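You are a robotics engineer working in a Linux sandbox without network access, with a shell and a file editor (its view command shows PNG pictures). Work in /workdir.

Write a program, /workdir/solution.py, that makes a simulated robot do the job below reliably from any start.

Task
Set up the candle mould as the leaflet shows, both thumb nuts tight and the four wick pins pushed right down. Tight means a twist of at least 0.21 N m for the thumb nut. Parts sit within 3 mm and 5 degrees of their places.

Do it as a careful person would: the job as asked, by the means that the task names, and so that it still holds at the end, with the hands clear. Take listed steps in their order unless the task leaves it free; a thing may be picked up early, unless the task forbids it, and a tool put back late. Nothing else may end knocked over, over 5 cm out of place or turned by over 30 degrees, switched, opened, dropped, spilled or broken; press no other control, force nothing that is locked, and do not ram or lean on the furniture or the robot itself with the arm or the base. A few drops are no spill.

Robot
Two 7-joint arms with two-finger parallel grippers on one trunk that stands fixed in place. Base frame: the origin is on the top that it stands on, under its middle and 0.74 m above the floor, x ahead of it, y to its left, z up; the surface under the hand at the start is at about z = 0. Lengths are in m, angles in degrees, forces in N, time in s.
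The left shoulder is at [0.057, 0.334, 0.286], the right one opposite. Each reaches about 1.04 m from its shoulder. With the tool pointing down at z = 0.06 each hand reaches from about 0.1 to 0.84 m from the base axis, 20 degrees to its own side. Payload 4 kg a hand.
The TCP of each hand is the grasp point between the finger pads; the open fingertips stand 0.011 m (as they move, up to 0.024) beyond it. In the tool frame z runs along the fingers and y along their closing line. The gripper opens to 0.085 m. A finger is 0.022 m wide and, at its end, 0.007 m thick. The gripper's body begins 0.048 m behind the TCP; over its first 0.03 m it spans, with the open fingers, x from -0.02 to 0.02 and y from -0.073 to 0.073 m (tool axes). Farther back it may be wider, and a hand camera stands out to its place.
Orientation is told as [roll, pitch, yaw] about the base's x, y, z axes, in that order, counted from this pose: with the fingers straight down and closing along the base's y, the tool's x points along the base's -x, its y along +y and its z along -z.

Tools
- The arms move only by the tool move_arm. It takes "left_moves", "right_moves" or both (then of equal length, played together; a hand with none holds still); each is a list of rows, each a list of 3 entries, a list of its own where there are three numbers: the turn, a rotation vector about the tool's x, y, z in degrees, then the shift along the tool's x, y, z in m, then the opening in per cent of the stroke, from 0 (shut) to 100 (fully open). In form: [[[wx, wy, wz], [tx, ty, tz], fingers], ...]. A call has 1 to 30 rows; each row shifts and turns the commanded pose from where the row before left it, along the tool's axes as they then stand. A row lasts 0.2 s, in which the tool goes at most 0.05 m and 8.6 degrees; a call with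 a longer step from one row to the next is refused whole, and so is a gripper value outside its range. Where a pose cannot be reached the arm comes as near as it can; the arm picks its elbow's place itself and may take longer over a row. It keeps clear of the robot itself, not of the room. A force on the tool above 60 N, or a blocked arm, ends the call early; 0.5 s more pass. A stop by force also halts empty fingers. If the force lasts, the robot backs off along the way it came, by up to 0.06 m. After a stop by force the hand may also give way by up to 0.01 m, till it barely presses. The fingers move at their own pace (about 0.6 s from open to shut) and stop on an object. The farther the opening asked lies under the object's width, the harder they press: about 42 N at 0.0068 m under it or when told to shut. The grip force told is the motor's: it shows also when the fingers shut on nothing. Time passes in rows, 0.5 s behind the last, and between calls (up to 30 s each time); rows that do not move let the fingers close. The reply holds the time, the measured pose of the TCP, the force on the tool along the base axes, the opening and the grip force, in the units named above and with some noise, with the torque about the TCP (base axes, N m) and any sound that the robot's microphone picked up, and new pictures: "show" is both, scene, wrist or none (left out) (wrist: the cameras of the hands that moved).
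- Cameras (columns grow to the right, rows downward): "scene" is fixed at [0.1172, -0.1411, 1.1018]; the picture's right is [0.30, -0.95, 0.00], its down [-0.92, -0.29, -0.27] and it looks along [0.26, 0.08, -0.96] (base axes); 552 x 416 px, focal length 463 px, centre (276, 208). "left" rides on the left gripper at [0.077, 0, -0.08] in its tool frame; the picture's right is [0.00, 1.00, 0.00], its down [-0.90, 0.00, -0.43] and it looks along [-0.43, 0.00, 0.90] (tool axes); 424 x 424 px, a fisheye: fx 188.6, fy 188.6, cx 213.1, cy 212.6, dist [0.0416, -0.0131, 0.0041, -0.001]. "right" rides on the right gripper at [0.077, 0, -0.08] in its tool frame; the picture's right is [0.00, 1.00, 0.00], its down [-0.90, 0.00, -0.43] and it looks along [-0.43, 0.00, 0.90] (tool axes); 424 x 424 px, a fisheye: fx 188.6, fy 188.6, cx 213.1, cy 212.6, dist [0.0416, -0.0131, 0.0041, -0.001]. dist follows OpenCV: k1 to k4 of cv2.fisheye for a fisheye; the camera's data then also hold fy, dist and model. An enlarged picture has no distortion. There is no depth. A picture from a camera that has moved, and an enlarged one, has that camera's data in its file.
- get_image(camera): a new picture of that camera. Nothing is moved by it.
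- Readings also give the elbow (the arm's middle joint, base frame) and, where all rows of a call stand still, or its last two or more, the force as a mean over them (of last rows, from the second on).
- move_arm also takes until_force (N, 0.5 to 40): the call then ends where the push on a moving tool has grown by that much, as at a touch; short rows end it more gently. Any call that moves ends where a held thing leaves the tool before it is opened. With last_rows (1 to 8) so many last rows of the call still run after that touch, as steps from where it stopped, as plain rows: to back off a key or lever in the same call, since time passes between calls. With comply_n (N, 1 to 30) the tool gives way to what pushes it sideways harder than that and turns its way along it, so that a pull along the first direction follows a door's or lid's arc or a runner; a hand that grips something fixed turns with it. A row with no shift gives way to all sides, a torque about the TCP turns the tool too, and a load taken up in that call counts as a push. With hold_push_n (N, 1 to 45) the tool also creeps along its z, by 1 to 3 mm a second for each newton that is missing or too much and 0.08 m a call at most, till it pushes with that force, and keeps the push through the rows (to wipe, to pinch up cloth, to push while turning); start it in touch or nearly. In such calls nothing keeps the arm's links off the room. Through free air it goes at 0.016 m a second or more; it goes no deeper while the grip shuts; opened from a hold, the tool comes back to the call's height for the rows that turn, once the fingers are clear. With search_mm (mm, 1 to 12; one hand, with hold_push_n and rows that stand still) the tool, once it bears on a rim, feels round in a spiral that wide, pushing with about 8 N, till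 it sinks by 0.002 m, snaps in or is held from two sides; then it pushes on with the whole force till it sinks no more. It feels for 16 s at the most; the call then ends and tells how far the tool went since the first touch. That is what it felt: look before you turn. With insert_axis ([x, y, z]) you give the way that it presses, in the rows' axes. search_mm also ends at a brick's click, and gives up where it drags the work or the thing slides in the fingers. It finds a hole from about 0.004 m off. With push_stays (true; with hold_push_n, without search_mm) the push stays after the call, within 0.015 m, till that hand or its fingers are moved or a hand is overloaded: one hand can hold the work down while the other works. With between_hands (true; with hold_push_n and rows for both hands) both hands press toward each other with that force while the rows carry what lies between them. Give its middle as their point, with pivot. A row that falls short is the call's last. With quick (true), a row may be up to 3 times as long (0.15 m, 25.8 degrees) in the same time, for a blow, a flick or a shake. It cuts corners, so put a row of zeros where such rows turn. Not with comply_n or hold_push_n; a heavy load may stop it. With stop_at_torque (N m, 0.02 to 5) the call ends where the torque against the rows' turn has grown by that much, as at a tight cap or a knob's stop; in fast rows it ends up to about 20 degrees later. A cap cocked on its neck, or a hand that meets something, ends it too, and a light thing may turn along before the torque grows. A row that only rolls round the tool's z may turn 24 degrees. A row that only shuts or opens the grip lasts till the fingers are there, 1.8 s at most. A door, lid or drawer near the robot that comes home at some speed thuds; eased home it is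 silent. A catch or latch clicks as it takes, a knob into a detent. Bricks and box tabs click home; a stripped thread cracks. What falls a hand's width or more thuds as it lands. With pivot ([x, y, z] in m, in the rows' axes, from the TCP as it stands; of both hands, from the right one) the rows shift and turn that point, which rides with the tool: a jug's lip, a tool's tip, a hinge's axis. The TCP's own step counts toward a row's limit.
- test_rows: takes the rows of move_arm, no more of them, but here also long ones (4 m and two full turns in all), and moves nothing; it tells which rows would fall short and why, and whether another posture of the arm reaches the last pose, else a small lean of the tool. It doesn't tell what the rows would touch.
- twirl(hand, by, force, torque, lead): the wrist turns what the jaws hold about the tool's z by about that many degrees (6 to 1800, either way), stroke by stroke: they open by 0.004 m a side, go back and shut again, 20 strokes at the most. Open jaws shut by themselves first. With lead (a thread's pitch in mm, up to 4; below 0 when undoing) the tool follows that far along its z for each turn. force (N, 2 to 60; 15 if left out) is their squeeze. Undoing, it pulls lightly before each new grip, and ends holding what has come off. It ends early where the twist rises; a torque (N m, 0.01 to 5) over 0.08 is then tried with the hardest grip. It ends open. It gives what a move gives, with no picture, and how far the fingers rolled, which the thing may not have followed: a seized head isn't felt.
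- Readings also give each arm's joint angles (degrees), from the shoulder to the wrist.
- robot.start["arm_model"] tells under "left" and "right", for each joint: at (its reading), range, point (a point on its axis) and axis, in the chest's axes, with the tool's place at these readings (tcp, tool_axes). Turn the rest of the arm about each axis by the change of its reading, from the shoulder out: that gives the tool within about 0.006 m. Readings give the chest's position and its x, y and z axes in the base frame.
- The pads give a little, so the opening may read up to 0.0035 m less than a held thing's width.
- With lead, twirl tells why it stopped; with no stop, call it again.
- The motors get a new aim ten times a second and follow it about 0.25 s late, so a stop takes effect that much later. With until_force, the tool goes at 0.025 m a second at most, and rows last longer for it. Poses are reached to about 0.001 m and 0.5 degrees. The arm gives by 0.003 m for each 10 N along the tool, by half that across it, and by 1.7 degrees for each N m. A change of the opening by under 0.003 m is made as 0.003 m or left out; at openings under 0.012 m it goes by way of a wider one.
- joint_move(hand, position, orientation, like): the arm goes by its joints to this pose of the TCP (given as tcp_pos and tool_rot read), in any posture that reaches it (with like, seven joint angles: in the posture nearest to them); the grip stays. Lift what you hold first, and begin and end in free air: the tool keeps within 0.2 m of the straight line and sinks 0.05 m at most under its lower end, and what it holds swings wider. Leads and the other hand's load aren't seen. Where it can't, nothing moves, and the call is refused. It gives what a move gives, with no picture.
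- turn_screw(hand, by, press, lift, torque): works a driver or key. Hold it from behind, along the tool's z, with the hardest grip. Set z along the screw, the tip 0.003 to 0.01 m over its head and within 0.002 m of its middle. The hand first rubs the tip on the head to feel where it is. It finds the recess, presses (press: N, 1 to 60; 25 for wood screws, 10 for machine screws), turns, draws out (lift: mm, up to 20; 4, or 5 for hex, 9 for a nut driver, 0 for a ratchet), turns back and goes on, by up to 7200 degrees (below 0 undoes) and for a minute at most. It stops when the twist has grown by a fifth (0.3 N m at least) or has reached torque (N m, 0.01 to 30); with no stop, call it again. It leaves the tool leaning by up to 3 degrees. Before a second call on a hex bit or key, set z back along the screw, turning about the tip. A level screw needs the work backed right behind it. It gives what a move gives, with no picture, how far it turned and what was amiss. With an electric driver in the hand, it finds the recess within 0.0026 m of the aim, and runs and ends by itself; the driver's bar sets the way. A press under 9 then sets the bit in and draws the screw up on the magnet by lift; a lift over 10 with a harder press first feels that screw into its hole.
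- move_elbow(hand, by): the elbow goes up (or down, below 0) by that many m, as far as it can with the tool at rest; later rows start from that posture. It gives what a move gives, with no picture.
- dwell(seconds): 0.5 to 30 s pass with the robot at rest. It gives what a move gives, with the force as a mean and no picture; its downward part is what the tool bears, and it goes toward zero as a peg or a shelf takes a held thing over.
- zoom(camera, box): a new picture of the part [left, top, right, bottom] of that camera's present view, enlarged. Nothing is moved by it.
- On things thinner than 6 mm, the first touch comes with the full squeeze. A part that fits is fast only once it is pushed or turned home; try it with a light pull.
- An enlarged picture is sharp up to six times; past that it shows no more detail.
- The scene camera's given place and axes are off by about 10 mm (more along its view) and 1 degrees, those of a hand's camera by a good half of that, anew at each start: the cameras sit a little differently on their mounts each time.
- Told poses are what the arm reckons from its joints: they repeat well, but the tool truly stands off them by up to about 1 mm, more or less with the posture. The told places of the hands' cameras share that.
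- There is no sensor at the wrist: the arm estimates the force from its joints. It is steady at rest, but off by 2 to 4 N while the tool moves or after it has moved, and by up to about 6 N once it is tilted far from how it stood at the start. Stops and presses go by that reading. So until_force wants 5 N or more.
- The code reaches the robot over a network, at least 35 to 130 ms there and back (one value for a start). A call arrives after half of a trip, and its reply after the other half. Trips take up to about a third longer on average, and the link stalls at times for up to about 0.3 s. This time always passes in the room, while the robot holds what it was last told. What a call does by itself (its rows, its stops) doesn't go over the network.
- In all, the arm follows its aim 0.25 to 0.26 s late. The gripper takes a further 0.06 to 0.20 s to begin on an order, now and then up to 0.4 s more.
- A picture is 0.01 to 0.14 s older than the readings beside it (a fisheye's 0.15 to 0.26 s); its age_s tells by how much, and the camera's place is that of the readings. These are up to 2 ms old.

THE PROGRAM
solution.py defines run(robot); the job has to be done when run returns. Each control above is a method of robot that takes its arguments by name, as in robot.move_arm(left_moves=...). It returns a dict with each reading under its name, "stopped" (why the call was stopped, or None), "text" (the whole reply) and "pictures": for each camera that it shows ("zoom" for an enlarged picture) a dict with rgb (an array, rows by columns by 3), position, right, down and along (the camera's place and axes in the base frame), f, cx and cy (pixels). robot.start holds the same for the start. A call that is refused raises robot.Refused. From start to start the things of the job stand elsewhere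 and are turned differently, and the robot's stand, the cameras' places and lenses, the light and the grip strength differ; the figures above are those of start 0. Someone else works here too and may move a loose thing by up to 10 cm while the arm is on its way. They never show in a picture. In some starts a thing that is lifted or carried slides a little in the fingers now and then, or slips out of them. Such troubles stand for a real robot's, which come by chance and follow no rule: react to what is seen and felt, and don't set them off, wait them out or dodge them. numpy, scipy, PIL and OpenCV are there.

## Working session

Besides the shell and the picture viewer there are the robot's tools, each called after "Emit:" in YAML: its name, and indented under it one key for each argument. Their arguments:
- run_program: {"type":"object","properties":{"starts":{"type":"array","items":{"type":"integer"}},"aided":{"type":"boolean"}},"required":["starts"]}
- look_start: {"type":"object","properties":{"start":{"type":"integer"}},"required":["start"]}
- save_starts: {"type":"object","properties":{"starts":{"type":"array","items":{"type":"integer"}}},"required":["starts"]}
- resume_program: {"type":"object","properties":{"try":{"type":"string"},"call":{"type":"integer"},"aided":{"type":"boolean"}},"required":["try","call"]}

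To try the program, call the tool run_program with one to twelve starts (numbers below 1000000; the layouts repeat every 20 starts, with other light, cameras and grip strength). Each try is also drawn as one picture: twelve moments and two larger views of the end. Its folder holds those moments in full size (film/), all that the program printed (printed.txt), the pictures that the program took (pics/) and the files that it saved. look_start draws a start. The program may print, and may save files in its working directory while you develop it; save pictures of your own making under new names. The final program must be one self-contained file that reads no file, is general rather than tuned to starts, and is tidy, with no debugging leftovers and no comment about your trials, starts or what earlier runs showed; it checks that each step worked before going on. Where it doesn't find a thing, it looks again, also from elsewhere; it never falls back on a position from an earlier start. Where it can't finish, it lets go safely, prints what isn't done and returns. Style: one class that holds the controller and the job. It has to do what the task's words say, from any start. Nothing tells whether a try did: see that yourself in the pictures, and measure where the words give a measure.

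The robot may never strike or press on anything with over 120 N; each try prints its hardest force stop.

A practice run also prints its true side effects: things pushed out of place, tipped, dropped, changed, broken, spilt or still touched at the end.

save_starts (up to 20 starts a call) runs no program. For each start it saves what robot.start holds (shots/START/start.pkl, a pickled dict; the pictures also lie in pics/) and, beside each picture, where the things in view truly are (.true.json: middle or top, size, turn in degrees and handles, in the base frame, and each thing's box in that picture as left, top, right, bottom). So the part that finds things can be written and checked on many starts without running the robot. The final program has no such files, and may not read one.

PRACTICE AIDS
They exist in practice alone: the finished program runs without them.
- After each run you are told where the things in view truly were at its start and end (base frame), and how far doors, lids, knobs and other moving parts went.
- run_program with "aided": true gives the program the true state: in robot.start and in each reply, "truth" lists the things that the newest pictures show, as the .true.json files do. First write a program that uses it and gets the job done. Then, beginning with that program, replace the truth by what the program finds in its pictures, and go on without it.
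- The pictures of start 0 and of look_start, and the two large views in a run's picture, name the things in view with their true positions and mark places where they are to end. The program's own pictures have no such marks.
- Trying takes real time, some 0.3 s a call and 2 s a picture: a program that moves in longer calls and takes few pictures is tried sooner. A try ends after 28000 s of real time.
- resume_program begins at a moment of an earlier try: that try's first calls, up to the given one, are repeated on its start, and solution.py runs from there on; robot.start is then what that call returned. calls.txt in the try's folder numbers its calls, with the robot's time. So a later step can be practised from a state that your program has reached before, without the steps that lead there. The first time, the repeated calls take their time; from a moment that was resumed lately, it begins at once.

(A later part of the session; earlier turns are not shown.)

```bash
cd /workdir && ls && wc -l src/*.py && cat build.sh && cat dev/ed.py
```

```text
build.sh
dev
pics
runs
shots
solution.py
src
start0
t_truth.py
v
   430 src/a_vision.py
    37 src/b1_map.py
   431 src/b2_survey.py
   456 src/c_control.py
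   857 src/d_job.py
  2211 total
#!/bin/sh
cat src/*.py "$@" > solution.py && python -c "import ast;ast.parse(open('solution.py').read())"
def sub(f,a,b,n=1):
    s=open(f).read(); assert s.count(a)>=1,(f,a); assert n!=1 or s.count(a)==1,(f,a,s.count(a)); open(f,'w').write(s.replace(a,b))
A,C,D,B='src/a_vision.py','src/c_control.py','src/d_job.py','src/b2_survey.py'
```

```bash
cd /workdir && cat src/d_job.py | sed -n 1,520p
```

```text
    def look_at(self, arm, thing, span):
        """Enlarged views of a loose thing and of span (mm) round it: of each half too, if it is long."""
        points, reach = body_points(SHAPES[thing.kind], thing.pose), 0.025 if is_racked(thing) else 0.2
        views = [self.zoom(arm, points[norm(points - hub(thing)[:3, 3], axis=1) < reach], span * MM)]
        return views + [self.zoom(arm, apply(thing.pose, np.array([(0, 0, 0.01), (x, 0, 0.01)])), 0.03)
                        for x in (-0.12, 0.12) if thing.kind in LONG]

    def locate(self, arm, thing, span):
        """Measures a loose thing within span (mm) of where it was; tells whether it is there."""
        form, long, views = SHAPES[thing.kind], thing.kind in LONG, self.look_at(arm, thing, span)
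        pivot = topside(thing) if long else hub(thing)
        if long:
            sigmas, spans = (5, 5, 5, 3 if thing.kind == 'plate' else 0.5, 1, 3), (span, span, span, 0, 0, span / 5)
        else:
            sigmas = (5, 5, *np.minimum(leeway(thing), (1.5, 2, 2, 8)))
            spans = (span, span, 0, 0, 0, sigmas[5] / 2)
        # A long part looks much the same when it has been shifted by one hole.
        starts = [pivot] + [pivot @ shift(way * (CELLS[1] - CELLS[0]) * MM) for way in (-1, 1)] * long
        with self.leaving_out([thing]):
            found, *others = [measure(views, [(form, inv(pivot) @ thing.pose)], start, sigmas, spans, self.scene())
                              for start in starts]
        if any(other.match > max(found.match + 0.05, 0.6) for other in others):
            self.lose(thing)
        if found.match < 0.5 or found.count < 15:
            return False
        if is_racked(thing):
            thing.pose = shift(*found.pose[:2, 3], thing.pose[2, 3]) @ spin(heading(thing.pose))
        else:
            pose = found.pose @ inv(pivot) @ thing.pose
            thing.pose = pose if thing.kind == 'pin' else above_table(thing.kind, pose)
        return True

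    def look_round(self, thing):
        """Measures a long thing that has been found anew: the bar from its sides too, as it may have rolled over."""
        if thing.kind != 'bar':
            self.locate(self.go_over(thing.pose), thing, 12)
            return
        views = []
        for side in (0, -0.17, 0.17):
            with suppress(Trouble):
                views += self.look_at(self.go_over(thing.pose @ shift(y=side)), thing, 12)[1:]
        with self.leaving_out([thing]):
            fit_roll(views, thing, self.scene())

    def locate_base(self, arm, spots):
        """Measures the mould, with closer looks at the spots (its own mm)."""
        screens = bodies(self.loose)
        if arm.held:
            screens.append((SHAPES[arm.held.kind], self.tool(arm) @ arm.held.in_hand))
        views = [self.zoom(arm, corners(SHAPES['base'], self.base), 0.005)]
        views += [self.zoom(arm, apply(self.base, np.array(spot) * MM), 0.035) for spot in spots]
        level = shift(*self.base[:2, 3]) @ spin(heading(self.base))
        found = max((measure(views, parts, level, (5, 5, 0.3, 0.002, 0.002, 2), spans, screens)
                     for parts in self.stages() for spans in ((7, 7, 0, 0, 0, 1.5), None)), key=lambda fitted: fitted.match)
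        if found.match < 0.33 or found.count < 60:
            self.lost.append(('base', self.base))
            raise Trouble('the mould is not where it was')
        self.base = found.pose

    def look_in_hand(self, arm):
        """Measures how the held part sits between the fingers, searching ever wider; tells if it was made out."""
        thing, tool = arm.held, self.tool(arm)
        form, pose = SHAPES[thing.kind], tool @ thing.in_hand
        points = body_points(form, pose)
        if thing.kind in LONG:
            points = points[apply(inv(tool), points)[:, 0] > -0.06]
        views = [self.zoom(arm, points, 0.008)]
        pivot = tool @ shift(z=(fingertip(thing.width) - 8) * MM)
        sigmas, searches = (3, 0.3, 3, 0.5, 3, 0.4), (None, (3, 0, 4, 0, 3, 0), (8, 0, 14, 0, 14, 0))
        if thing.kind == 'pin':
            pivot, sigmas, searches = pose @ shift(z=PIN_HEAD), (0.1, 0.3, 3, 0.7, 0.01, 0.01), [(0, 0, 6, 1.5, 0, 0)]
        best = Bag(pose=pivot, match=0.35)
        for spans in searches:
            found = measure(views, [(form, inv(pivot) @ pose)], pivot, sigmas, spans, self.scene())
            if found.match > best.match + 0.1 and found.count > 25:
                best = found
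            if best.match > 0.75:
                break
        thing.in_hand = inv(tool) @ best.pose @ inv(pivot) @ pose
        return best.match > 0.5 or thing.kind == 'pin'

    def look_at_tip(self, arm, pose):
        """Measures how a held pin has swung between the pads, from near this pose and against three backgrounds."""
        head, views = arm.held.in_hand @ shift(z=PIN_HEAD), []
        for side in (-0.01, 0.01, 0):
            self.move(arm, pose @ shift(y=side), step=0.02)
            views.append(self.zoom(arm, apply(self.tool(arm), arm.held.in_hand[:3, 3]), 0.042))
        arm.held.in_hand = head @ spin(0, pin_swing(views, head)) @ shift(z=-PIN_HEAD)

    def inspect(self, arm, kind, seat):
        """The pose of a part that has been let go at its seat, though perhaps not yet right down."""
        form, proud = SHAPES[kind], PROUD.get(kind, 0)
        pose = shift(z=proud * MM) @ self.base @ seat
        points = body_points(form, pose)
        views = [self.zoom(arm, points[points[:, 2] > points[:, 2].max() - 0.03], 0.008 + proud * MM)]
        found = measure(views, [(form, np.eye(4))], pose, (1.5, 1.5, 1 + proud, 0.3, 0.3, 0.2),
                        (2, 2, 1.4 * proud, 0, 0, 0), self.scene())
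        return found.pose if found.match > 0.5 else None

    # ------------------------------------------------------------ survey

    def chart(self, arm):
        tiles = [self.view(arm, [left, top, left + 140, top + 140]) for top in (25, 135) for left in (20, 142, 264)]
        limbs = []
        for other in self.arms:
            pose, points, _ = self.forward(other, self.joints(other))
            chain = [points[1] * (1, 1, 0), points[1], points[3], apply(pose, (0, 0, -WRIST))]
            chain += [pose[:3, 3]] * (other is not arm)
            limbs += [point for ends in zip(chain, chain[1:]) for point in np.linspace(*ends, 12)]
        return make_chart(self.view(arm), tiles, limbs)

    def tour(self, charts, stations):
        """Adds a chart from high above each station, or from as near as the arm gets, and yields after each."""
        for side, ahead, left in stations:
            arm, wanted = self.arms[side < 0], at_height(self.bench @ shift(ahead, left), 0.42)
            way = self.home(arm)[:3, 3] - wanted[:3, 3]
            poses = (shift(*(way * part)) @ wanted @ spin(yaw * side) @ DOWN
                     for part, yaw in product(np.arange(0, 1, 0.1), (45, 90, 0, 135, -45)))
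            pose = next((pose for pose in poses if self.posture(arm, pose) is not None), None)
            if pose is not None and not arm.held and all(apart(pose, chart.whole.tool) > 0.06 for chart in charts):
                with suppress(Trouble):
                    self.travel(arm, pose)
                    self.fingers(arm, 85)
                    charts.append(self.chart(arm))
                    yield

    @staticmethod
    def home(arm):
        return shift(0.25, 0.19 * arm.side, 0.42) @ spin(0, -10) @ DOWN

    def first_look(self):
        """Raises both hands, calibrates their cameras and finds how the bench lies before the robot."""
        for arm in self.arms:
            self.move(arm, self.home(arm), rest=0)
        for arm in self.arms:
            for yaw in (0, 40, 80):
                self.swing(arm, self.home(arm) @ spin(-yaw * arm.side))
                if self.calibrate(arm):
                    break
        charts = [self.chart(arm) for arm in self.arms]
        for kind, behind in (('bar', 0.0), ('base', 0.1)):
            for thing in find_things(charts, kind, 1):
                self.bench = shift(*thing.pose[:2, 3]) @ spin(heading(thing.pose) % 180 - 90) @ shift(behind)
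                self.wall = self.bench @ shift(x=0.17)
                return charts
        self.bench = shift(x=0.3)
        return charts

    def missing(self, kind):
        """How many parts of this kind are neither on the mould nor known to lie loose."""
        kinds = [other for other, _ in self.built] + [self.placed] + [thing.kind for thing in self.loose]
        return len(SEATS[kind].places) - kinds.count(kind)

    def survey(self):
        """Looks from one place after another till the mould and all its parts are found, and maps the rest."""
        charts = self.first_look()
        for _ in self.tour(charts, STATIONS):
            if len(charts) > 3 and (self.base is not None or self.find_base(charts)):
                self.take_stock(charts)
                for kind in filter(self.missing, SEATS) if len(charts) > 4 else ():
                    if kind not in LONG and self.examine(kind, self.suspects(charts, kind, True), 20):
                        self.take_stock(charts)
                if not any(map(self.missing, SEATS)):
                    break
        if self.base is None:
            raise Trouble('the base is not to be seen')

    def find_base(self, charts):
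        bases = find_things(charts, 'base', 1)
        if self.built:
            bases = [confirm(charts, Bag(kind='base', pose=pose, contrast=1), parts, ()) for parts in self.stages()
                     for pose in [self.base] + [base.pose @ spin(yaw) for base in bases for yaw in (0, 180)]]
            bases = [base for base in bases if base.match > 0.45]
        if bases:
            pose = max(bases, key=lambda base: base.match).pose
            self.base = pose @ spin(180 * (self.base is not None and pose[:3, 0] @ self.base[:3, 0] < 0))
        return bool(bases)

    def find_missing(self, charts, kind):
        built = [Bag(kind=other, pose=self.base @ seat_pose(other, place)) for other, place in self.built]
        self.loose += find_things(charts, kind, self.missing(kind), [Bag(kind='base', pose=self.base)] + built + self.loose)

    def outlines(self):
        leaflet = [] if self.leaflet is None else [(LEAFLET, self.leaflet)]
        return [body_points(form, pose) for form, pose in self.scene() + leaflet] + self.stand()

    def take_stock(self, charts):
        """Finds the parts as they are laid out, the furniture, and what else stands on the table."""
        for kind in filter(self.missing, list(LOOKS)[1:]):
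            self.find_missing(charts, kind)
        pins = [thing for thing in self.loose if thing.kind == 'pin']
        pins = [pin for pin in pins if in_rack(pin, pins)]
        if self.leaflet is None and len(pins) > 1:
            self.leaflet, self.wall = find_furniture(charts, pins)
            self.bench[:3, :3] = self.wall[:3, :3]
        self.rests = [thing.pose for thing in self.loose if thing.kind in LONG]
        self.clutter, self.table = clutter_heights(charts, self.outlines())
        for thing in [Bag(kind='base', pose=self.base)] + self.loose:
            radius, top = STANDS.get(thing.kind, (0.17 if thing.kind == 'base' else 0.05, 1))
            self.table |= around(thing.pose, radius)
            np.minimum(self.clutter, top, out=self.clutter, where=around(thing.pose, radius))

    def suspects(self, charts, kind, anywhere):
        """Spots that may hold a missing part, told by its shape or colour or as new; as a rule on bare table only."""
        least = (0.25 if anywhere else 0.5) * LOOKS[kind].full
        spots = [thing.pose for thing in round_candidates(charts, kind) if thing.contrast > least]
        if kind != 'pin':
            blobs = (clutter_heights(charts, self.outlines())[0] > 0) & (widen(self.clutter, 6) == 0)
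            spots += blob_places(charts, kind, blobs)
        elif self.built:
            bearing, shaft = np.maximum(self.height_map(), self.clutter) + 0.015, np.linspace((0, 0, -PIN_HEAD), 0, 40)
            spots = [head for head in fallen_pins(charts, self.outlines()) if not is_clear(bearing, apply(head, shaft))] + spots
        else:
            pins = [hub(thing) @ frame(self.bench[:3, :3]) for thing in self.loose if thing.kind == kind]
            spots = [pin @ shift(y=side * 0.039) for pin in pins for side in (-1, 1)] + spots
        bare = widen(np.uint8(self.table), -20)
        areas = [bare] + [widen(bare, 80) - bare] * anywhere
        return [spot for area in areas for spot in spots
                if apart(spot, self.base) < SEARCH_RADIUS and area[tuple(map_cells(spot[:3, 3]))]]

    def make_out(self, kind, spot, floor):
        """The part that is at this spot, or None; a doubtful one is looked at from three sides."""
        screens = [(form, pose) for form, pose in self.scene() if form is not SHAPES['base']]
        if lean(spot) > 1:
            views, thing = [], Bag(kind=kind, pose=spot @ shift(z=-PIN_HEAD), askew=True)
        else:
            views = [self.zoom(self.go_over(spot), spot[:3, 3], 0.07 if kind == 'tube' else 0.055)]
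            thing = identify(views[0], kind, spot[:3, 3], floor, screens)
        # Any two straight edges may pass for a lying tube.
        if thing and (thing.askew or kind == 'tube' and lean(thing.pose) > 20):
            points = body_points(SHAPES[kind], thing.pose)
            while len(views) < 3:
                views.append(self.zoom(self.go_over(shift(*points.mean(0)), views), points, 0.025))
            return thing if triangulate(views, thing, screens) else None
        return thing

    def examine(self, kind, spots, steepest=180):
        """Looks closely at a few of the spots for missing parts, and notes those that lean no more than this."""
        heights, looks, before = self.height_map(), 0, len(self.loose)
        taken = [hub(Bag(kind=kind, pose=pose)) for form, pose in self.scene() if form is SHAPES[kind]]
        # What has twice been found where no hand gets at it may only look like a part.
        taken += [hub(thing) for thing in self.beyond_reach[:-1] if thing.kind == kind]
        for spot in spots:
            if looks == 3 or not self.missing(kind):
                break
            tried = taken + [old for other, old in self.looked_at if other == kind]
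            buried = heights[tuple(map_cells(spot[:3, 3]))] > (0.18 if kind == 'pin' else 0.15)
            if buried or any(apart(spot, pose) < 0.016 for pose in tried):
                continue
            self.looked_at.append((kind, spot))
            with suppress(Trouble):
                thing = self.make_out(kind, spot, np.median(heights[around(spot, 0.012)]))
                looks += 1
                if thing and lean(thing.pose) <= steepest and all(norm((hub(thing) - pose)[:3, 3]) > 0.011 for pose in taken):
                    self.loose.append(thing)
                    taken.append(hub(thing))
                    self.clutter[around(hub(thing), 0.025)] = 0
< truncated lines 259-279 >
...tack)
            if len(charts) > 1:
                if kind in LONG:
                    self.follow_leaflet(charts)
                    self.find_missing(charts, kind)
                    for thing in [thing for thing in self.loose if thing.kind == kind]:
                        self.look_round(thing)
                elif kind != 'base':
                    spots = self.suspects(charts, kind, len(charts) > 4)
                    self.examine(kind, sorted(spots, key=lambda spot: apart(spot, near) > 0.3))
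                if self.find_base(charts) if kind == 'base' else not self.missing(kind):
                    return

    # ---------------------------------------------------------- planning

    def ladders(self, without=(), goal=None):
        """Maps of the obstacles, ever less grown, each with the cost of needing it."""
        with self.leaving_out(without):
            return [[(widen(heights, margin), cost) for margin, cost in margins]
                    for heights, margins in ((self.height_map(goal), MARGINS), (self.clutter, CLUTTER_MARGINS))]

    def reaches(self, kind, pose, grasp, hold, ladders, rolls):
        """The ways in which the arms can hold a part at this pose; each has a cost."""
        opened = np.vstack([hand_points(hold.width), hand_points(hold.width + 2 * FINGER_ROOM)])
        middle, ways = shift(z=SHAPES[kind].size[2] / 2 * MM), []
        for yaw, roll in product(range(0, 360, 180 if kind in LONG else 10), both_ways(rolls)):
            turned = spin(yaw) @ middle @ spin(0, 0, roll) @ inv(middle)
            tool = pose @ turned @ grasp
            if not all(is_clear(ladder[-1][0], apply(tool, opened[::9])) for ladder in ladders):
                continue
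            above = self.hover(tool, tool[2, 3] - underside(kind, pose))
            postures = [(arm, low, high) for arm in self.arms for low in [self.posture(arm, tool)] if low is not None
                        for high in [self.posture(arm, above)] if high is not None and abs(high - low).max() < 1.5]
            points = apply(tool, opened if postures else opened[:1])
            squeeze = sum(next((cost for grown, cost in ladder if is_clear(grown, points)), np.inf)
                          for ladder in ladders)
            for arm, low, high in postures if squeeze < np.inf else ():
                failures = sum(10 if norm(twist(inv(tool) @ tried)) < 0.4 else 3 for other, tried in self.failed
                               if arm is other and norm((tool - tried)[:3, 3]) < 0.03)
                ways.append(Bag(arm=arm, turned=turned, tool=tool, above=above, joints=high,
                                cost=squeeze + abs(roll) / 4 + failures + 2 * (abs(low[6]) > 2.6)))
        return ways

    def picks(self, thing):
        """Yields every way to get at the thing."""
        ladders, kind = self.ladders([thing]), thing.kind
        for ends, hold in product(either_end(thing), GRIPS[kind]):
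            for tilt in both_ways(hold.tilts):
                yield from self.reaches(kind, thing.pose @ ends, grasp_pose(hold, tilt), hold, ladders, hold.rolls)

    def can_pick(self, thing, limit=np.inf):
        """Tells whether some grip gets at the thing for less than this cost."""
        return any(way.cost < limit for way in self.picks(thing))

    def plan(self, things, goal, seating, grips=()):
        """The best way to bring one of the things to the goal pose, with its usual grips or with these, or None."""
        kind, best = things[0].kind, None
        around_goal = self.ladders(things * (len(things) == 1), goal)
        choices = [(thing, ends, ladders) for thing in things for ladders in [self.ladders([thing])]
                   for ends in either_end(thing)]
        holds = [(tilt, hold) for hold in grips or GRIPS[kind] if hold.seats or not seating
                 for tilt in both_ways(hold.tilts)]
        for tilt, hold in sorted(holds, key=lambda pair: abs(pair[0])):
            if best and best.cost < abs(tilt) / 5 + 2 * (tilt != best.tilt):
                continue
            grasp = grasp_pose(hold, tilt)
            puts = self.reaches(kind, goal, grasp, hold, around_goal, (0,))
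            for thing, ends, ladders in choices if puts else ():
                for pick in self.reaches(kind, thing.pose @ ends, grasp, hold, ladders, hold.rolls):
                    arm = pick.arm
                    approach = abs(pick.joints - self.joints(arm)).max() / 3 + 0.7 * arm.parked
                    for put in (put for put in puts if put.arm is arm):
                        cost = abs(tilt) / 5 + pick.cost + put.cost + approach + abs(put.joints - pick.joints).max() / 3
                        cost += abs(put.joints[6]) * (kind == 'nut')
                        if best is None or cost < best.cost:
                            best = Bag(cost=cost, arm=arm, thing=thing, hold=hold, tilt=tilt, grasp=grasp, pick=pick,
                                       turned=ends @ pick.turned, put=put, spot=None if seating else goal)
        return best

    def open_spots(self, kind, rests, near, shun):
        """Well spread poses on open table for a part: first those nearest to the poses near, but not to the mast."""
        heights = widen(np.maximum(self.height_map(), self.clutter), 26 if kind in LONG else 45)
        for pose, size in [(self.base, (380, 200, 1)), *((pose, (250, 130, 1)) for pose in self.rests),
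                           *((hub(thing), (260, 260, 1)) for thing in shun)]:
            raise_map(heights, corners(shape(size), pose), 1)
        spots = [at_height(self.bench @ shift(x, y), 0) @ rest
                 for rest, x, y in product(rests, np.arange(-0.32, 0.1, 0.04), np.arange(-0.5, 0.5, 0.04))]
        spots = [spot for spot in spots for outline in [body_points(SHAPES[kind], spot)[::5]]
                 if outline[:, 0].min() > 0.1 and is_clear(heights, outline * (1, 1, 0))]
        chosen = []
        spots.sort(key=lambda spot: sum(apart(spot, pose) for pose in near) - 4 * min(norm(spot[:2, 3]), 0.24))
        for spot in spots:
            if all(apart(spot, other) > 0.07 or norm(twist(inv(spot) @ other)) > 1 for other in chosen):
                chosen.append(spot)
        return chosen[:70]

    def plan_by_table(self, thing, seat, shun=()):
        """A way to set the thing down where the next grip brings it on toward its seat, or None.

        A part that cannot be stood up in one go is laid on its side first; a long one that is on its side is tipped.
        """
        kind, plans = thing.kind, []
        prop = PROPPED if kind in LONG and lean(thing.pose) > 45 else np.eye(4)
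        upright = [spin(yaw) for yaw in (90, 45, 135, 0)] if kind in LONG else [np.eye(4)]
        lying = [] if kind in LONG else [pose for pose in lying_poses(kind, 90) if lean(pose) < 100]
        for rests in [upright] * (kind != 'pin' and lean(thing.pose) < 135) + [lying]:
            for tried, spot in enumerate(self.open_spots(kind, rests, (seat, thing.pose), shun)):
                seating = rests is upright or kind == 'pin'
                with self.leaving_out([thing]):
                    onward = self.plan([Bag(kind=kind, pose=spot)], seat if seating else shift(*spot[:2, 3]), seating)
                plan = onward and onward.pick.cost < 4 and self.plan([thing], spot @ prop, False)
                if plan:
                    plan.cost += onward.cost + 5
                    plans.append(plan)
                if len(plans) == 3 or plans and tried > 12:
                    break
            if plans:
                return min(plans, key=lambda plan: plan.cost)
        return None

    def plan_room(self, thing, seat):
        """A way to move the loose neighbour that shuts the thing in, or None."""
        def distance(other):
            return norm((body_points(SHAPES[other.kind], other.pose) - hub(thing)[:3, 3])[:, :2], axis=1).min()

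        for other in sorted((other for other in self.loose if other is not thing and other.kind != 'pin'), key=distance)[:3]:
            with self.leaving_out([other]):
                helps = self.can_pick(thing) and (self.plan([thing], seat, True) or self.plan_by_table(thing, seat))
            plan = helps and self.plan_by_table(other, self.base @ seat_pose(other.kind, 0), [thing])
            if plan:
                return plan
        return None

    def plan_shift(self, thing, seat):
        """A way to carry a small fallen thing into the open as it lies, gripped from any side that is free, or None."""
        def room(spot):
            return sum(way.cost < 3 for way in self.picks(Bag(kind=kind, pose=spot)))

        kind, foot = thing.kind, at_height(hub(thing), underside(thing.kind, thing.pose))
        lie = inv(foot) @ thing.pose
        girth = 2 * norm(body_points(SHAPES[kind], lie)[:, :2], axis=1).max() / MM
        grips = [grip(girth, 3, seats=False, give=24), grip(girth, 2, (15, 30, 45), aside=6, seats=False, give=24)]
        with self.leaving_out([thing]):
            for spot in sorted(self.open_spots(kind, [lie], (seat, foot), [thing])[:40], key=room)[:-9:-1]:
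                plan = self.plan([Bag(kind=kind, pose=foot)], spot @ inv(lie), False, grips)
                if plan:
                    plan.spot = plan.spot @ plan.put.turned @ inv(plan.turned) @ lie
                    plan.thing, plan.grasp = thing, inv(lie) @ plan.turned @ plan.grasp
                    plan.turned = plan.put.turned = np.eye(4)
                    onward = self.plan_by_table(Bag(kind=kind, pose=plan.spot), seat)
                    if onward:
                        plan.cost += onward.cost
                        return plan
        return None

    def plan_drag(self, thing):
        """A way to slide a long thing lengthwise into the open under the shut fingertips, or None."""
        kind, (along, across, hold), ladders = thing.kind, DRAGS[thing.kind], self.ladders([thing])
        heights, hand = np.maximum(ladders[0][-1][0], ladders[1][-2][0]), hand_points(0)
        cores, part_cores = widen(heights, -6), widen(ladders[0][-1][0], -8) - 0.006
        outline = body_points(SHAPES[kind], thing.pose) + (0, 0, 0.003)
        top = topside(thing)
        flat = shift(*top[:2, 3]) @ spin(heading(top))
        rest = flat if lean(thing.pose) < 70 else thing.pose
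        # The hand sinks as the thing comes off what it leans on, or if it slides off the thing.
        sinking = np.outer(hand[:, 2] < -0.03, (0, 0, outline[:, 2].max()))
        picks = [pick for x, y, tilt in product(*map(both_ways, (along, across, hold.tilts))) for pick in self.reaches(
            'pin', top @ shift(x * MM, y * MM), grasp_pose(hold, tilt), hold, ladders, (0,))]
        for veer, length in product((0, 180, -15, 15, 165, 195), np.arange(0.08, 0.41, 0.04)) if picks else ():
            way = (flat @ spin(veer))[:3, 0]
            path = [shift(*way * part) for part in np.arange(0, length + MM, 0.01)]
            front = outline[outline @ way > (outline @ way).max() - 0.04]
            with self.leaving_out([thing]):
                helps = all(is_clear(cores, apply(step, front)) and is_clear(part_cores, apply(step, outline))
                            for step in path[2:]) and self.can_pick(Bag(kind=kind, pose=path[-3] @ rest), 14)
            ranks = [(pick.cost + lean(inv(top) @ pick.tool @ DOWN) / 10 - 40 * pick.tool[:3, 3] @ way, pick)
                     for pick in picks * helps]
            for cost, pick in sorted(ranks, key=lambda pair: pair[0]):
                if all(self.posture(pick.arm, step @ pick.tool) is not None
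                       and is_clear(heights, apply(step @ pick.tool, hand) - sinking) for step in path[::-2]):
                    return Bag(cost=cost, arm=pick.arm, thing=thing, hold=None, pick=pick, slide=path[-1])
        return None

    def choose(self, things, seat):
        """The best plan toward the seat: straight there, by way of the table, after making room, or out into the open."""
        plans = [self.plan(things, seat, True)]
        for thing in things:
            if not any(plan and plan.cost < 14 + 10 * (plan.spot is not None) for plan in plans):
                plans.append(self.plan_by_table(thing, seat) if self.can_pick(thing) else None)
        for thing in things:
            if not any(plans):
                plans.append(self.plan_room(thing, seat))
            if thing.kind in LONG and not any(plan and plan.cost < 35 for plan in plans):
                plans.append(self.plan_drag(thing))
            if thing.kind in SMALL and lean(thing.pose) > 20 and not any(plan and plan.pick.cost < 5 for plan in plans):
                plans.append(self.plan_shift(thing, seat))
        if not any(plans):
            self.beyond_reach.append(things[0])
            self.lose(things[0], 'cannot be reached')
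        return min(filter(None, plans), key=lambda plan: plan.cost)

    # ---------------------------------------------------------- handling

    def busy_arm(self):
        return next((arm for arm in self.arms if arm.held), None)

    @contextmanager
    def trying(self, arm, way):
        """Makes later plans shun this way of reaching unless what is done with it works."""
        self.failed.append((arm, way.tool))
        yield
        self.failed.pop()

    def lose(self, thing, why='is not where it was'):
        """Gives up what is known of a loose thing, so that it is sought anew."""
        self.loose = [other for other in self.loose if other is not thing]
        self.lost.append((thing.kind, thing.pose @ shift(z=PIN_HEAD) if thing.kind == 'pin' else hub(thing)))
        raise Trouble(f'the {thing.kind} {why}')

    def close_in(self, plan):
        """Brings the open fingers round the planned thing, measuring it on the way, and grips it."""
        arm, thing, hold = plan.arm, plan.thing, plan.hold
        tips = apply(plan.pick.tool, hand_points(hold.width))[:, 2].min()
        over = max(body_points(SHAPES[thing.kind], thing.pose)[:, 2].max() - tips, 0) + 0.014
        # From high up a finger may hide the thing: only the look from just above it has to succeed.
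        self.locate(arm, thing, 12)
        goal = thing.pose @ plan.turned @ plan.grasp
        self.move(arm, at_height(goal, self.tool(arm)[2, 3]), rest=0)
        for _ in range(3):
            short = self.feel(arm, shift(z=over) @ goal, step=0.01)
            if not (self.locate(arm, thing, 5) or self.locate(arm, thing, 14)):
                self.lose(thing)
            before, goal = goal, thing.pose @ plan.turned @ plan.grasp
            if short > 3 or apart(goal, before) < 0.003:
                break
        if short > 3 or self.feel(arm, goal) > 3:
            raise Trouble(f'the hand cannot get at the {thing.kind}')
        self.fingers(arm, 0)
        if abs(self.width(arm) - hold.width) > min(hold.give, hold.width - 0.8):
            self.fingers(arm, hold.width + 2 * FINGER_ROOM)
            raise Trouble(f'the {thing.kind} is not gripped properly')
```

```bash
cd /workdir && sed -n 520,857p src/d_job.py
```

```text
    def fetch(self, plan):
        """Picks the planned thing up."""
        arm, thing = plan.arm, plan.thing
        with self.trying(arm, plan.pick):
            self.fingers(arm, plan.hold.width + 2 * FINGER_ROOM)
            self.travel(arm, self.hover(plan.pick.tool))
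            self.close_in(plan)
        thing.in_hand, thing.width = inv(plan.grasp), self.width(arm)
        thing.in_hand[::2, 3] = (inv(self.tool(arm)) @ thing.pose @ plan.turned)[::2, 3]
        self.loose = [other for other in self.loose if other is not thing]
        arm.held, arm.plan = thing, plan
        self.rise(arm)
        if thing.kind in LONG:
            self.check_hold(arm)

    def check_hold(self, arm):
        """Puts the held part back, to be sought anew, if it doesn't sit in the hand anything like as planned."""
        thing = arm.held
        if not self.look_in_hand(arm):
            self.put_back(arm)
            self.lose(thing)

    def holding(self, arm, pose, height=0.0):
        """The tool's pose that holds the part height (mm) above this pose."""
        return shift(z=height * MM) @ pose @ inv(arm.held.in_hand)

    def has_room(self, arm, pose):
        """Tells whether the hand's body stays clear while it holds its part in this pose."""
        points = hand_points(self.width(arm))
        return is_clear(self.height_map(), apply(self.holding(arm, pose), points[points[:, 2] < -0.06]))

    def offsets(self, arm, pose):
        """How far the held part's mouths are from where this pose would put them (mm)."""
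        points = mouths(arm.held.kind)
        return (apply(self.tool(arm) @ arm.held.in_hand, points) - apply(pose, points)) / MM

    def release(self, arm):
        thing, arm.held = arm.held, None
        self.fingers(arm, thing.width + 2 * FINGER_ROOM - 2)

    def set_down(self, arm, spot, bare=False):
        """Puts the held part down in this pose, if asked only on bare table, and withdraws the hand."""
        thing, planned = arm.held, inv(arm.plan.grasp)
        tool = spot @ arm.plan.grasp
        self.travel(arm, self.hover(tool, tool[2, 3] - underside(thing.kind, spot)))
        self.look_in_hand(arm)
        if not self.has_room(arm, spot):
            thing.in_hand = shift(*hub(Bag(kind=thing.kind, pose=thing.in_hand))[:3, 3]) \
                @ inv(hub(Bag(kind=thing.kind, pose=planned))) @ planned
        self.feel(arm, self.holding(arm, spot, 8), step=0.01)
        if all(self.feel(arm, self.holding(arm, spot, -4), force, 0.003) > 9 for force in (6, 10)) and bare:
            self.clutter[around(spot, 0.02)] = 0.02
            raise Trouble(f'the {thing.kind} meets something on the table')
        thing.pose = shift(*self.offsets(arm, spot).mean(0)[:2] * MM) @ spot
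        thing.askew = thing.askew and underside(thing.kind, spot) > 0.002
        self.release(arm)
        self.loose.append(thing)
        if thing.kind in LONG and lean(spot) > 45:
            self.move(arm, self.tool(arm) @ shift(z=-0.02), step=0.005)
            self.rise(arm)
            self.lose(thing, 'has been tipped')
        self.rise(arm)

    def take(self, kind, seat):
        """Gets a part of this kind into a grip that can seat it; returns the arm that holds it."""
        arm = self.busy_arm()
        if arm:
            plan = arm.plan
            puts = self.reaches(kind, seat, plan.grasp, plan.hold, self.ladders(goal=seat), (0,)) * (plan.spot is None)
            plan.put = min((put for put in puts if put.arm is arm), key=lambda put: put.cost, default=None)
            if plan.put and plan.put.cost < 30:
                return arm
            self.put_back(arm)
        for _ in range(6):
            things = [thing for thing in self.loose if thing.kind == kind]
            if not things:
                self.lost.append((kind, self.base))
                raise Trouble(f'no {kind} is to be seen')
            on_mould = [thing for thing in things if overlaps(thing, Bag(kind='base', pose=self.base))]
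            plan = self.choose(on_mould[:1] or things, seat)
            self.carry_out(plan)
            if plan.spot is None:
                return plan.arm
        raise Trouble(f'the {kind} cannot be gripped for its seat')

    def drag(self, plan):
        """Slides the planned thing along the table; where that leaves it has to be seen."""
        arm, thing = plan.arm, plan.thing
        with self.trying(arm, plan.pick):
            self.fingers(arm, 0)
            self.travel(arm, self.hover(plan.pick.tool))
            point = inv(thing.pose) @ plan.pick.tool
            self.locate(arm, thing, 12)
            touch = frame(plan.pick.tool[:3, :3], (thing.pose @ point)[:3, 3])
            self.feel(arm, touch @ shift(z=-0.02), step=0.01)
            if self.feel(arm, touch @ shift(z=0.005), 6, 0.002) > 11:
                raise Trouble(f'the hand cannot get at the {thing.kind}')
            self.send(arm, [STILL] * 5, hold_push_n=DRAG_PUSH)
            self.move(arm, plan.slide @ self.tool(arm), 0.01, hold_push_n=DRAG_PUSH)
            thing.pose = plan.slide @ thing.pose
            self.lose(thing)

    def carry_out(self, plan):
        """Fetches the planned thing, and sets it down again if it is bound for the table."""
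        if plan.hold is None:
            self.drag(plan)
        self.fetch(plan)
        if plan.spot is not None:
            with self.trying(plan.arm, plan.put):
                self.set_down(plan.arm, plan.spot @ plan.put.turned, bare=True)

    def put_back(self, arm):
        self.set_down(arm, arm.held.pose @ arm.plan.turned)

    def look_ahead(self):
        """Moves parts to open places if the stack that is to grow on the base would shut them in."""
        for thing in [thing for thing in self.loose if thing.kind in ('plate', 'spacer', 'bar', 'nut')]:
            built, self.built = self.built, STEPS[:STEPS.index((thing.kind, SEATS[thing.kind].places[0]))]
            with self.leaving_out([other for other in self.loose if other.kind in dict(self.built)]):
                shut_in, self.built = not self.can_pick(thing, 9), built
            if shut_in and not self.busy_arm():
                plan = (self.plan_by_table(thing, self.base @ seat_pose(thing.kind, 0)) if self.can_pick(thing)
                        else thing.kind in LONG and self.plan_drag(thing))
                if plan:
                    self.carry_out(plan)

    # ----------------------------------------------------------- fitting

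    def aim(self, arm, seat):
        """Brings the held part over its seat and measures both."""
        kind, entry, above = arm.held.kind, SEATS[arm.held.kind].entry, arm.plan.put.above
        if kind in LONG:
            poses = [shift(*(self.base[:3, 1] * side + (0, 0, 0.02))) @ above for side in (-0.1, 0.1)]
            heights, hand = widen(np.maximum(self.height_map(), self.clutter), 14), hand_points(self.width(arm))
            poses = [pose for pose in poses if self.posture(arm, pose) is not None and is_clear(heights, apply(pose, hand))]
            self.travel(arm, min(poses, key=lambda pose: apart(pose, self.tool(arm)), default=above))
            self.check_hold(arm)
            self.locate_base(arm, [(x, 0, 150) for x in RODS])
            self.move(arm, self.holding(arm, self.base @ seat, entry + 30))
        else:
            spots = [seat[:3, 3] / MM + (0, 0, entry)]
            self.travel(arm, above)
            self.check_hold(arm)
            self.locate_base(arm, spots)
            if self.offsets(arm, self.base @ seat)[0, 2] > entry + 60:
                self.feel(arm, self.holding(arm, self.base @ seat, entry + 30), step=0.01)
                self.locate_base(arm, spots)

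    def line_up(self, arm, goal, height):
        """Holds the part just above its way in, as exactly as the arm can."""
        if arm.held.kind == 'pin':
            self.look_at_tip(arm, self.holding(arm, goal, height + 42))
        if not self.has_room(arm, goal):
            raise Trouble(f'the {arm.held.kind} has turned too far in the fingers')
        self.feel(arm, self.holding(arm, goal, height + 5))
        self.look_in_hand(arm)
        for _ in range(4):
            self.feel(arm, self.holding(arm, goal, height))
            if norm(self.offsets(arm, goal)[:, :2], axis=1).max() < 0.5:
                return

    def engage(self, arm, seat):
        """Starts the held part on its seat, shifting it after each miss; returns the pose that let it in."""
        kind, goal = arm.held.kind, self.base @ seat
        entry, play, probe = SEATS[kind].entry, SEATS[kind].play, SEATS[kind].probe
        errors = np.random.default_rng().standard_t(5, (400, 3)) * SEATS[kind].scatter
        guesses = [goal @ shift(x * MM, y * MM) @ spin(yaw) for x, y, yaw in errors]
        places = np.array([apply(guess, mouths(kind))[:, :2] for guess in guesses])
        belief = np.ones(len(guesses))

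        def chance(tried):
            return (1 + np.tanh((play - norm(places - tried, axis=2) / MM) / 0.6)) / 2

        for _ in range(9):
            self.line_up(arm, goal, entry + 3)
            tried = chance(apply(self.tool(arm) @ arm.held.in_hand, mouths(kind))[:, :2])
            for force in (7,) if kind in LONG else (7, 11):
                if self.feel(arm, self.holding(arm, goal, entry - probe), force, 0.003) < 1.5:
                    break
            self.look_in_hand(arm)
            depths = entry - self.offsets(arm, goal)[:, 2]
            inside = depths > probe - 2.5
            if inside.all():
                return goal
            belief *= np.where(inside, tried, 1 - tried).prod(1) + 0.01
            goal = guesses[np.argmax([belief @ chance(place).prod(1) for place in places])]
            self.move(arm, shift(z=(depths.max() + 6) * MM) @ self.tool(arm), step=0.005, rest=0)
        raise Trouble(f'the {kind} does not go in')

    def lower(self, arm, goal, height):
        """Slides the engaged part down till it rests within height (mm) of the goal, working it if it sticks."""
        kind = arm.held.kind
        for attempt in range(4):
            if attempt > 1:
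                path = [(0, 0, 0)] + [(np.cos(k) * attempt / 2, np.sin(k) * attempt / 2, -3) for k in range(8)] + [(0, 0, -3)]
                self.send(arm, [((0, 0, 0), way * MM @ self.tool(arm)[:3, :3]) for way in np.diff(path, axis=0)])
            self.feel(arm, self.holding(arm, goal, -5), 12 if attempt else 7, 0.004)
            self.look_in_hand(arm)
            heights = self.offsets(arm, goal)[:, 2]
            if heights.max() < height:
                return
            if np.ptp(heights) > 5:
                self.feel(arm, self.holding(arm, goal, heights.max() + 2), 14)
        if self.feel(arm, self.holding(arm, goal, SEATS[kind].entry + 8), 14) > 5:
            self.release(arm)
        raise Trouble(f'the {kind} sticks above its seat')

    def twirl(self, arm, by, torque=NUT_TORQUES[0]):
        """Turns the nut between the fingers; tells whether it withstood the torque from the start."""
        reply = self.call('twirl', hand=arm.name, by=by, force=20, torque=torque, lead=np.sign(by) * THREAD_PITCH)
        arm.opening = self.width(arm)
        return 'torque asked' in reply['text'] and abs(reply['fingers rolled']) < 30

    def tighten(self, arm, seat):
        """Runs the nut that sits on its rod down till it is tight, backing it off if it binds on the way.

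        If the fingers slide on a nut that is down, it has had all they can give: less is asked to prove that.
        """
        hold, tight, torques = GRIPS['nut'][0], False, list(NUT_TORQUES)
        self.fingers(arm, hold.width + 2 * FINGER_ROOM + 2)
        for _ in range(12):
            pose = self.inspect(arm, 'nut', seat)
            if pose is None:
                break
            height = (inv(self.base @ seat) @ pose)[2, 3] / MM
            if tight and height < 2.5:
                return
            goal = shift(*pose[:3, 3]) @ spin(heading(self.tool(arm) @ DOWN)) @ grasp_pose(hold, 0)
            if self.feel(arm, goal) > 3:
                break
            if tight:
                self.twirl(arm, -240)
            torque = torques.pop(0) if height < 1 and len(torques) > 1 else torques[0]
            tight = self.twirl(arm, float(np.clip(360 * (height + 2) / THREAD_PITCH, 360, 1800)), torque)
        raise Trouble('the nut does not get tight')

    def press(self, arm, seat):
        """Presses a pin that stands in the mould right down with the shut fingertips."""
        grasp = grasp_pose(grip(0, SHAPES['pin'].size[2]), 0)
        touch = shift(*(self.base @ seat)[:3, 3]) @ spin(heading(self.tool(arm) @ DOWN)) @ grasp
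        self.move(arm, shift(z=0.025) @ touch, step=0.01, rest=0)
        self.fingers(arm, 0)
        self.feel(arm, shift(z=-0.008) @ touch, 15, 0.002)
        for _ in range(3):
            self.send(arm, [STILL] * 10, hold_push_n=PIN_PUSH)
            if abs(self.tool(arm)[2, 3] - touch[2, 3]) < 2 * MM:
                return
        raise Trouble('the pin does not go right down')

    def put_on(self, kind, seat):
        """Fetches a part and lets go of it on its seat; returns the arm that did."""
        arm = self.take(kind, shift(z=PROUD.get(kind, 0) * MM) @ self.base @ seat)
        seat = seat @ arm.plan.put.turned
        with self.trying(arm, arm.plan.put):
            self.aim(arm, seat)
            self.placed = kind
            goal = self.engage(arm, seat)
        self.lower(arm, self.base @ seat if kind == 'pin' else goal, {'nut': 8.5, 'pin': 12}.get(kind, 3))
        if kind == 'nut':
            arm.held = None
            self.twirl(arm, 360)
        else:
            self.release(arm)
        self.rise(arm)
        return arm

    def install(self, kind, place):
        """Fits one part of this kind at this place along the mould (mm), or finishes what a former try began."""
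        seat, arm = seat_pose(kind, place), None
        if self.busy_arm() or not self.placed:
            self.placed = None
            arm = self.put_on(kind, seat)
        if arm is None or lean(self.tool(arm) @ DOWN) > 25 or self.inspect(arm, kind, seat) is None:
            arm = self.go_over(self.base @ seat)
            self.locate_base(arm, [seat[:3, 3] / MM])
            if self.inspect(arm, kind, seat) is None:
                self.placed = None
                self.lost.append((kind, self.base @ seat))
                raise Trouble(f'the {kind} is not on its seat')
        if kind == 'nut':
            self.tighten(arm, seat)
        elif kind == 'pin':
            self.press(arm, seat)
        self.rise(arm)
        self.built.append((kind, place))
        self.placed = None

    # ----------------------------------------------------------- the job

    def persist(self, step, *arguments):
        """Does a step; after a mishap it lifts the hands, seeks what got lost and tries again."""
        for attempt in range(TRIES):
            try:
                for arm in self.arms * (attempt > 0):
                    self.rise(arm)
                while self.lost:
                    kind, near = self.lost.pop()
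                    if kind == 'base' or self.missing(kind):
                        self.seek(kind, near)
                return step(*arguments)
            except Trouble as trouble:
                last = trouble
        raise last

    def withdraw(self):
        """Puts back whatever a hand still holds, or else lowers it till it rests, and turns both arms aside."""
        for arm in self.arms:
            with suppress(Trouble):
                self.rise(arm)
                if arm.held:
                    self.put_back(arm)
            with suppress(Trouble):
                if arm.held:
                    self.feel(arm, at_height(self.tool(arm), 0), step=0.01)
                    self.release(arm)
                    self.rise(arm)
        for arm in self.arms:
            with suppress(Trouble):
                self.park(arm)

    def work(self):
        try:
            self.survey()
            for kind, place in STEPS:
                if (kind, place) == ('tube', CELLS[0]):
                    with suppress(Trouble):
                        self.persist(self.look_ahead)
                self.persist(self.install, kind, place)
        except Exception as trouble:
            left = [kind for kind, _ in STEPS[len(self.built):]]
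            print(f'Stopped: {trouble}. Not done:', ', '.join(f'{left.count(kind)} x {kind}' for kind in dict.fromkeys(left)))
        finally:
            self.withdraw()


def run(robot):
    MouldSetter(robot).work()
```

```bash
cd /workdir && sed -n 1,130p src/c_control.py; cat /tmp/t_roll.py
```

```text
# ----------------------------------------------------------------- the job

# Clearances in mm with their costs: from measured things, and from the generous outlines of the rest.
MARGINS = ((14, 0.0), (9, 1.0), (6, 2.5), (4, 5.0), (2, 12.0))
CLUTTER_MARGINS = ((12, 0.0), (6, 1.0), (2, 2.5), (-2, 5.0), (-6, 9.0), (-10, 15.0), (-16, 25.0))
WRIST = 0.31
MAST = (-0.05, 0.0)
SAFE_HEIGHT = 0.2
SEARCH_RADIUS = 0.62
FINGER_ROOM = 6
NUT_TORQUES = (0.34, 0.34, 0.3, 0.27, 0.24, 0.22)
THREAD_PITCH = 1.25
PIN_PUSH = 45
DRAG_PUSH = 10
TRIES = 14
STILL = np.zeros((2, 3))
# Places that a hand may pass through on its way: how far out from its shoulder, and how high (m).
STOPS = (*product((0.4, 0.27, 0.52), (0.32, 0.42)), (0.15, 0.43))
# Places to look from: the arm's side, then how far ahead and to the left of the mould's guide bar (m).
STATIONS = ((-1, -0.06, -0.42), (1, -0.06, 0.4), (1, -0.22, 0.15), (-1, -0.22, -0.15), (1, -0.3, 0.42),
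            (1, -0.1, 0.08), (1, 0.04, 0.26), (-1, 0.02, -0.22), (-1, -0.3, -0.36), (1, -0.34, 0.0), (-1, -0.3, -0.05))

# The parts in the leaflet's order, all in mm: their places along the mould, the height of their feet
# there, how far above that they first meet the mould, how far they are tried in from there, by how much
# they may miss and still slide in, and the aim's likely errors (along, across and in degrees).
SEATS = {
    'plug': Bag(places=CELLS, height=12, entry=8, probe=6, play=2.5, scatter=(1.5, 1.5, 0)),
    'tube': Bag(places=CELLS, height=26, entry=12, probe=6, play=3, scatter=(1.8, 1.5, 0)),
    'plate': Bag(places=(0,), height=111, entry=55.5, probe=8, play=1.5, scatter=(0.9, 0.9, 0.2)),
    'spacer': Bag(places=RODS, height=124, entry=42.5, probe=6, play=1.8, scatter=(1.2, 1.2, 0)),
    'bar': Bag(places=(0,), height=144, entry=22.5, probe=8, play=1.5, scatter=(0.9, 0.9, 0.2)),
    'nut': Bag(places=RODS, height=154, entry=12.5, probe=6, play=1.5, scatter=(1.2, 1.2, 0)),
    'pin': Bag(places=CELLS, height=19, entry=135, probe=11, play=3.2, scatter=(2.2, 1.2, 0)),
}
# How far above their seats parts stand till they are screwed or pressed down (mm).
PROUD = {'nut': 6, 'pin': 7}
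STEPS = [(kind, place) for kind, seat in SEATS.items() for place in seat.places]
# How far round a part the stand that it comes on may reach, and how high it is at most (m).
STANDS = {'pin': (0.05, 0.07), 'plate': (0.16, 0.02), 'bar': (0.12, 0.02)}


def seat_pose(kind, place):
    return shift(place * MM, 0, SEATS[kind].height * MM)


def mouths(kind):
    """The points of a part that have to find their way on to or into the mould."""
    return np.outer(RODS if kind in LONG else (0,), (MM, 0, 0))


def mast_gap(elbow, tool):
    """How near the forearm comes to the robot's mast."""
    return norm(np.linspace(elbow, apply(tool, (0, 0, -WRIST)), 8)[:, :2] - MAST, axis=1).min()


def both_ways(angles):
    return sorted({sign * angle for angle in angles for sign in (-1, 1)}, key=abs)


def either_end(thing):
    """The moves that leave a thing as it lies but for which end counts as its foot."""
    return [np.eye(4)] + [upside_down(thing.kind)] * (thing.kind in REVERSIBLE and lean(thing.pose) > 20)


def grip(width, tips, tilts=(0,), rolls=(0,), aside=0, seats=True, foot=np.eye(4), deep=0, yaw=0, give=4):
    """A way to hold a part: its width there (give or take so much), the fingertips' height over its foot (or
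    over the face that serves as that), the hand's possible tilts along and across the pads, how far toward
    the pads' lower corner the part's axis lies, and whether the part can be seated when held so."""
    return Bag(width=width, tips=tips, tilts=tilts, rolls=rolls, aside=aside, seats=seats, foot=foot, deep=deep,
               yaw=yaw, give=give)


def side_grip(width, middle, deep, by_ends=False):
    """A way to lift a lying part: the pads' middle is so far along its axis, and they reach so deep past it."""
    return grip(width, middle - 11, (90,), seats=False, deep=deep, yaw=90 * by_ends)


def grasp_pose(hold, tilt):
    """The tool's pose in the frame of the part that it holds."""
    height = hold.tips + (11 - hold.aside) * abs(np.sin(tilt * DEG))
    return (hold.foot @ shift(z=height * MM) @ spin(0, tilt) @ spin(hold.yaw) @ DOWN
            @ shift(np.sign(tilt) * hold.aside * MM, 0, (hold.deep - fingertip(hold.width)) * MM))


GRIPS = {
    'plug': [grip(33, 15), grip(40, 3, seats=False), grip(40, 3, (15, 30, 45, 60), aside=6, seats=False),
             grip(40, 9, (30, 45, 60), aside=6, seats=False, foot=upside_down('plug')), side_grip(40, 7, 7)],
    'tube': [grip(40, 62, (0, 15, 30)), grip(40, 55, (45, 60, 75), aside=6), side_grip(40, 45, 7)],
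    'plate': [grip(54, 2.5, (0, 10, 20, 30), (0, 6))],
    'spacer': [grip(20, 4, (0, 15)), grip(20, 3, (30, 45, 60), aside=3),
               side_grip(20, 10, 4), side_grip(20, 10, 4, by_ends=True)],
    'bar': [grip(20, 1, (0, 10, 20), (0, 7, 14, 21))]
    + [grip(10, 12, (0, 20), (0, 7, 14, 21), seats=False, foot=shift(0, -0.01, 0.005) @ spin(0, 0, -90), yaw=yaw)
       for yaw in (0, 180)],
    'nut': [grip(30, 5), grip(30, 2, (15, 30, 45, 60), aside=6, seats=False),
            grip(30, 2, (30, 45, 60), aside=6, seats=False, foot=upside_down('nut')),
            side_grip(30, 10, 6), side_grip(16, 8, 8, by_ends=True)],
    'pin': [grip(14, 138, (0, 15)), grip(14, 135, (60, 75), aside=3), side_grip(14, 145, 3.5),
            side_grip(3, 110, 2.5), side_grip(3, 70, 2), side_grip(3, 35, 1.5)],
}
# The bar on one long edge, leaning so far that it falls flat when it is let go.
PROPPED = shift(y=-0.01) @ spin(0, 0, 54) @ shift(y=0.01)
# How far along and across them (mm) the long parts may be pressed to drag them, and how: the plate in a hole.
DRAGS = {'plate': ((CELLS[-1],), (0,), grip(0, 4, (0, 15))),
         'bar': ((125, 0), (0, 7), grip(0, 13.5, (0, 15, 25, 30, 35), aside=11))}


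# What is raised when a step didn't work, but may on another try.
Trouble = RuntimeError


class MouldSetter:
    """Drives the two arms and does the job."""

    def __init__(self, robot):
        self.robot = robot
        self.now = dict(robot.start)
        self.arms = [self.describe_arm('left', 1), self.describe_arm('right', -1)]
        self.bench = np.eye(4)
        self.leaflet = self.wall = self.base = None
        self.clutter = np.zeros(MAP_SIZE, np.float32)
        self.table = np.zeros(MAP_SIZE, bool)
        self.loose, self.rests, self.built, self.placed = [], [], [], None
        self.lost, self.looked_at, self.failed, self.beyond_reach = [], [], [], []

    # ---------------------------------------------------------- readings

    def call(self, control, **arguments):
exec(open('/workdir/dev/live.py').read())
run='034_start323'
GRIPS['plate']=[grip(54, 2.5, (0, 10, 20, 30), (0, 6,12,18))]
for n in (356,401,442,484):
    s=load_state(run,n); s.lost=[]
    th=Bag(kind='plate',pose=pickle.load(open(f'/tmp/plate{n}.pkl','rb')),askew=False); s.loose.append(th)
    print(n,sorted({(round(w.cost,1),w.arm.name[0],round(float(np.degrees(np.arcsin(w.turned[2,1]))))) for w in s.picks(th)})[:6])
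```

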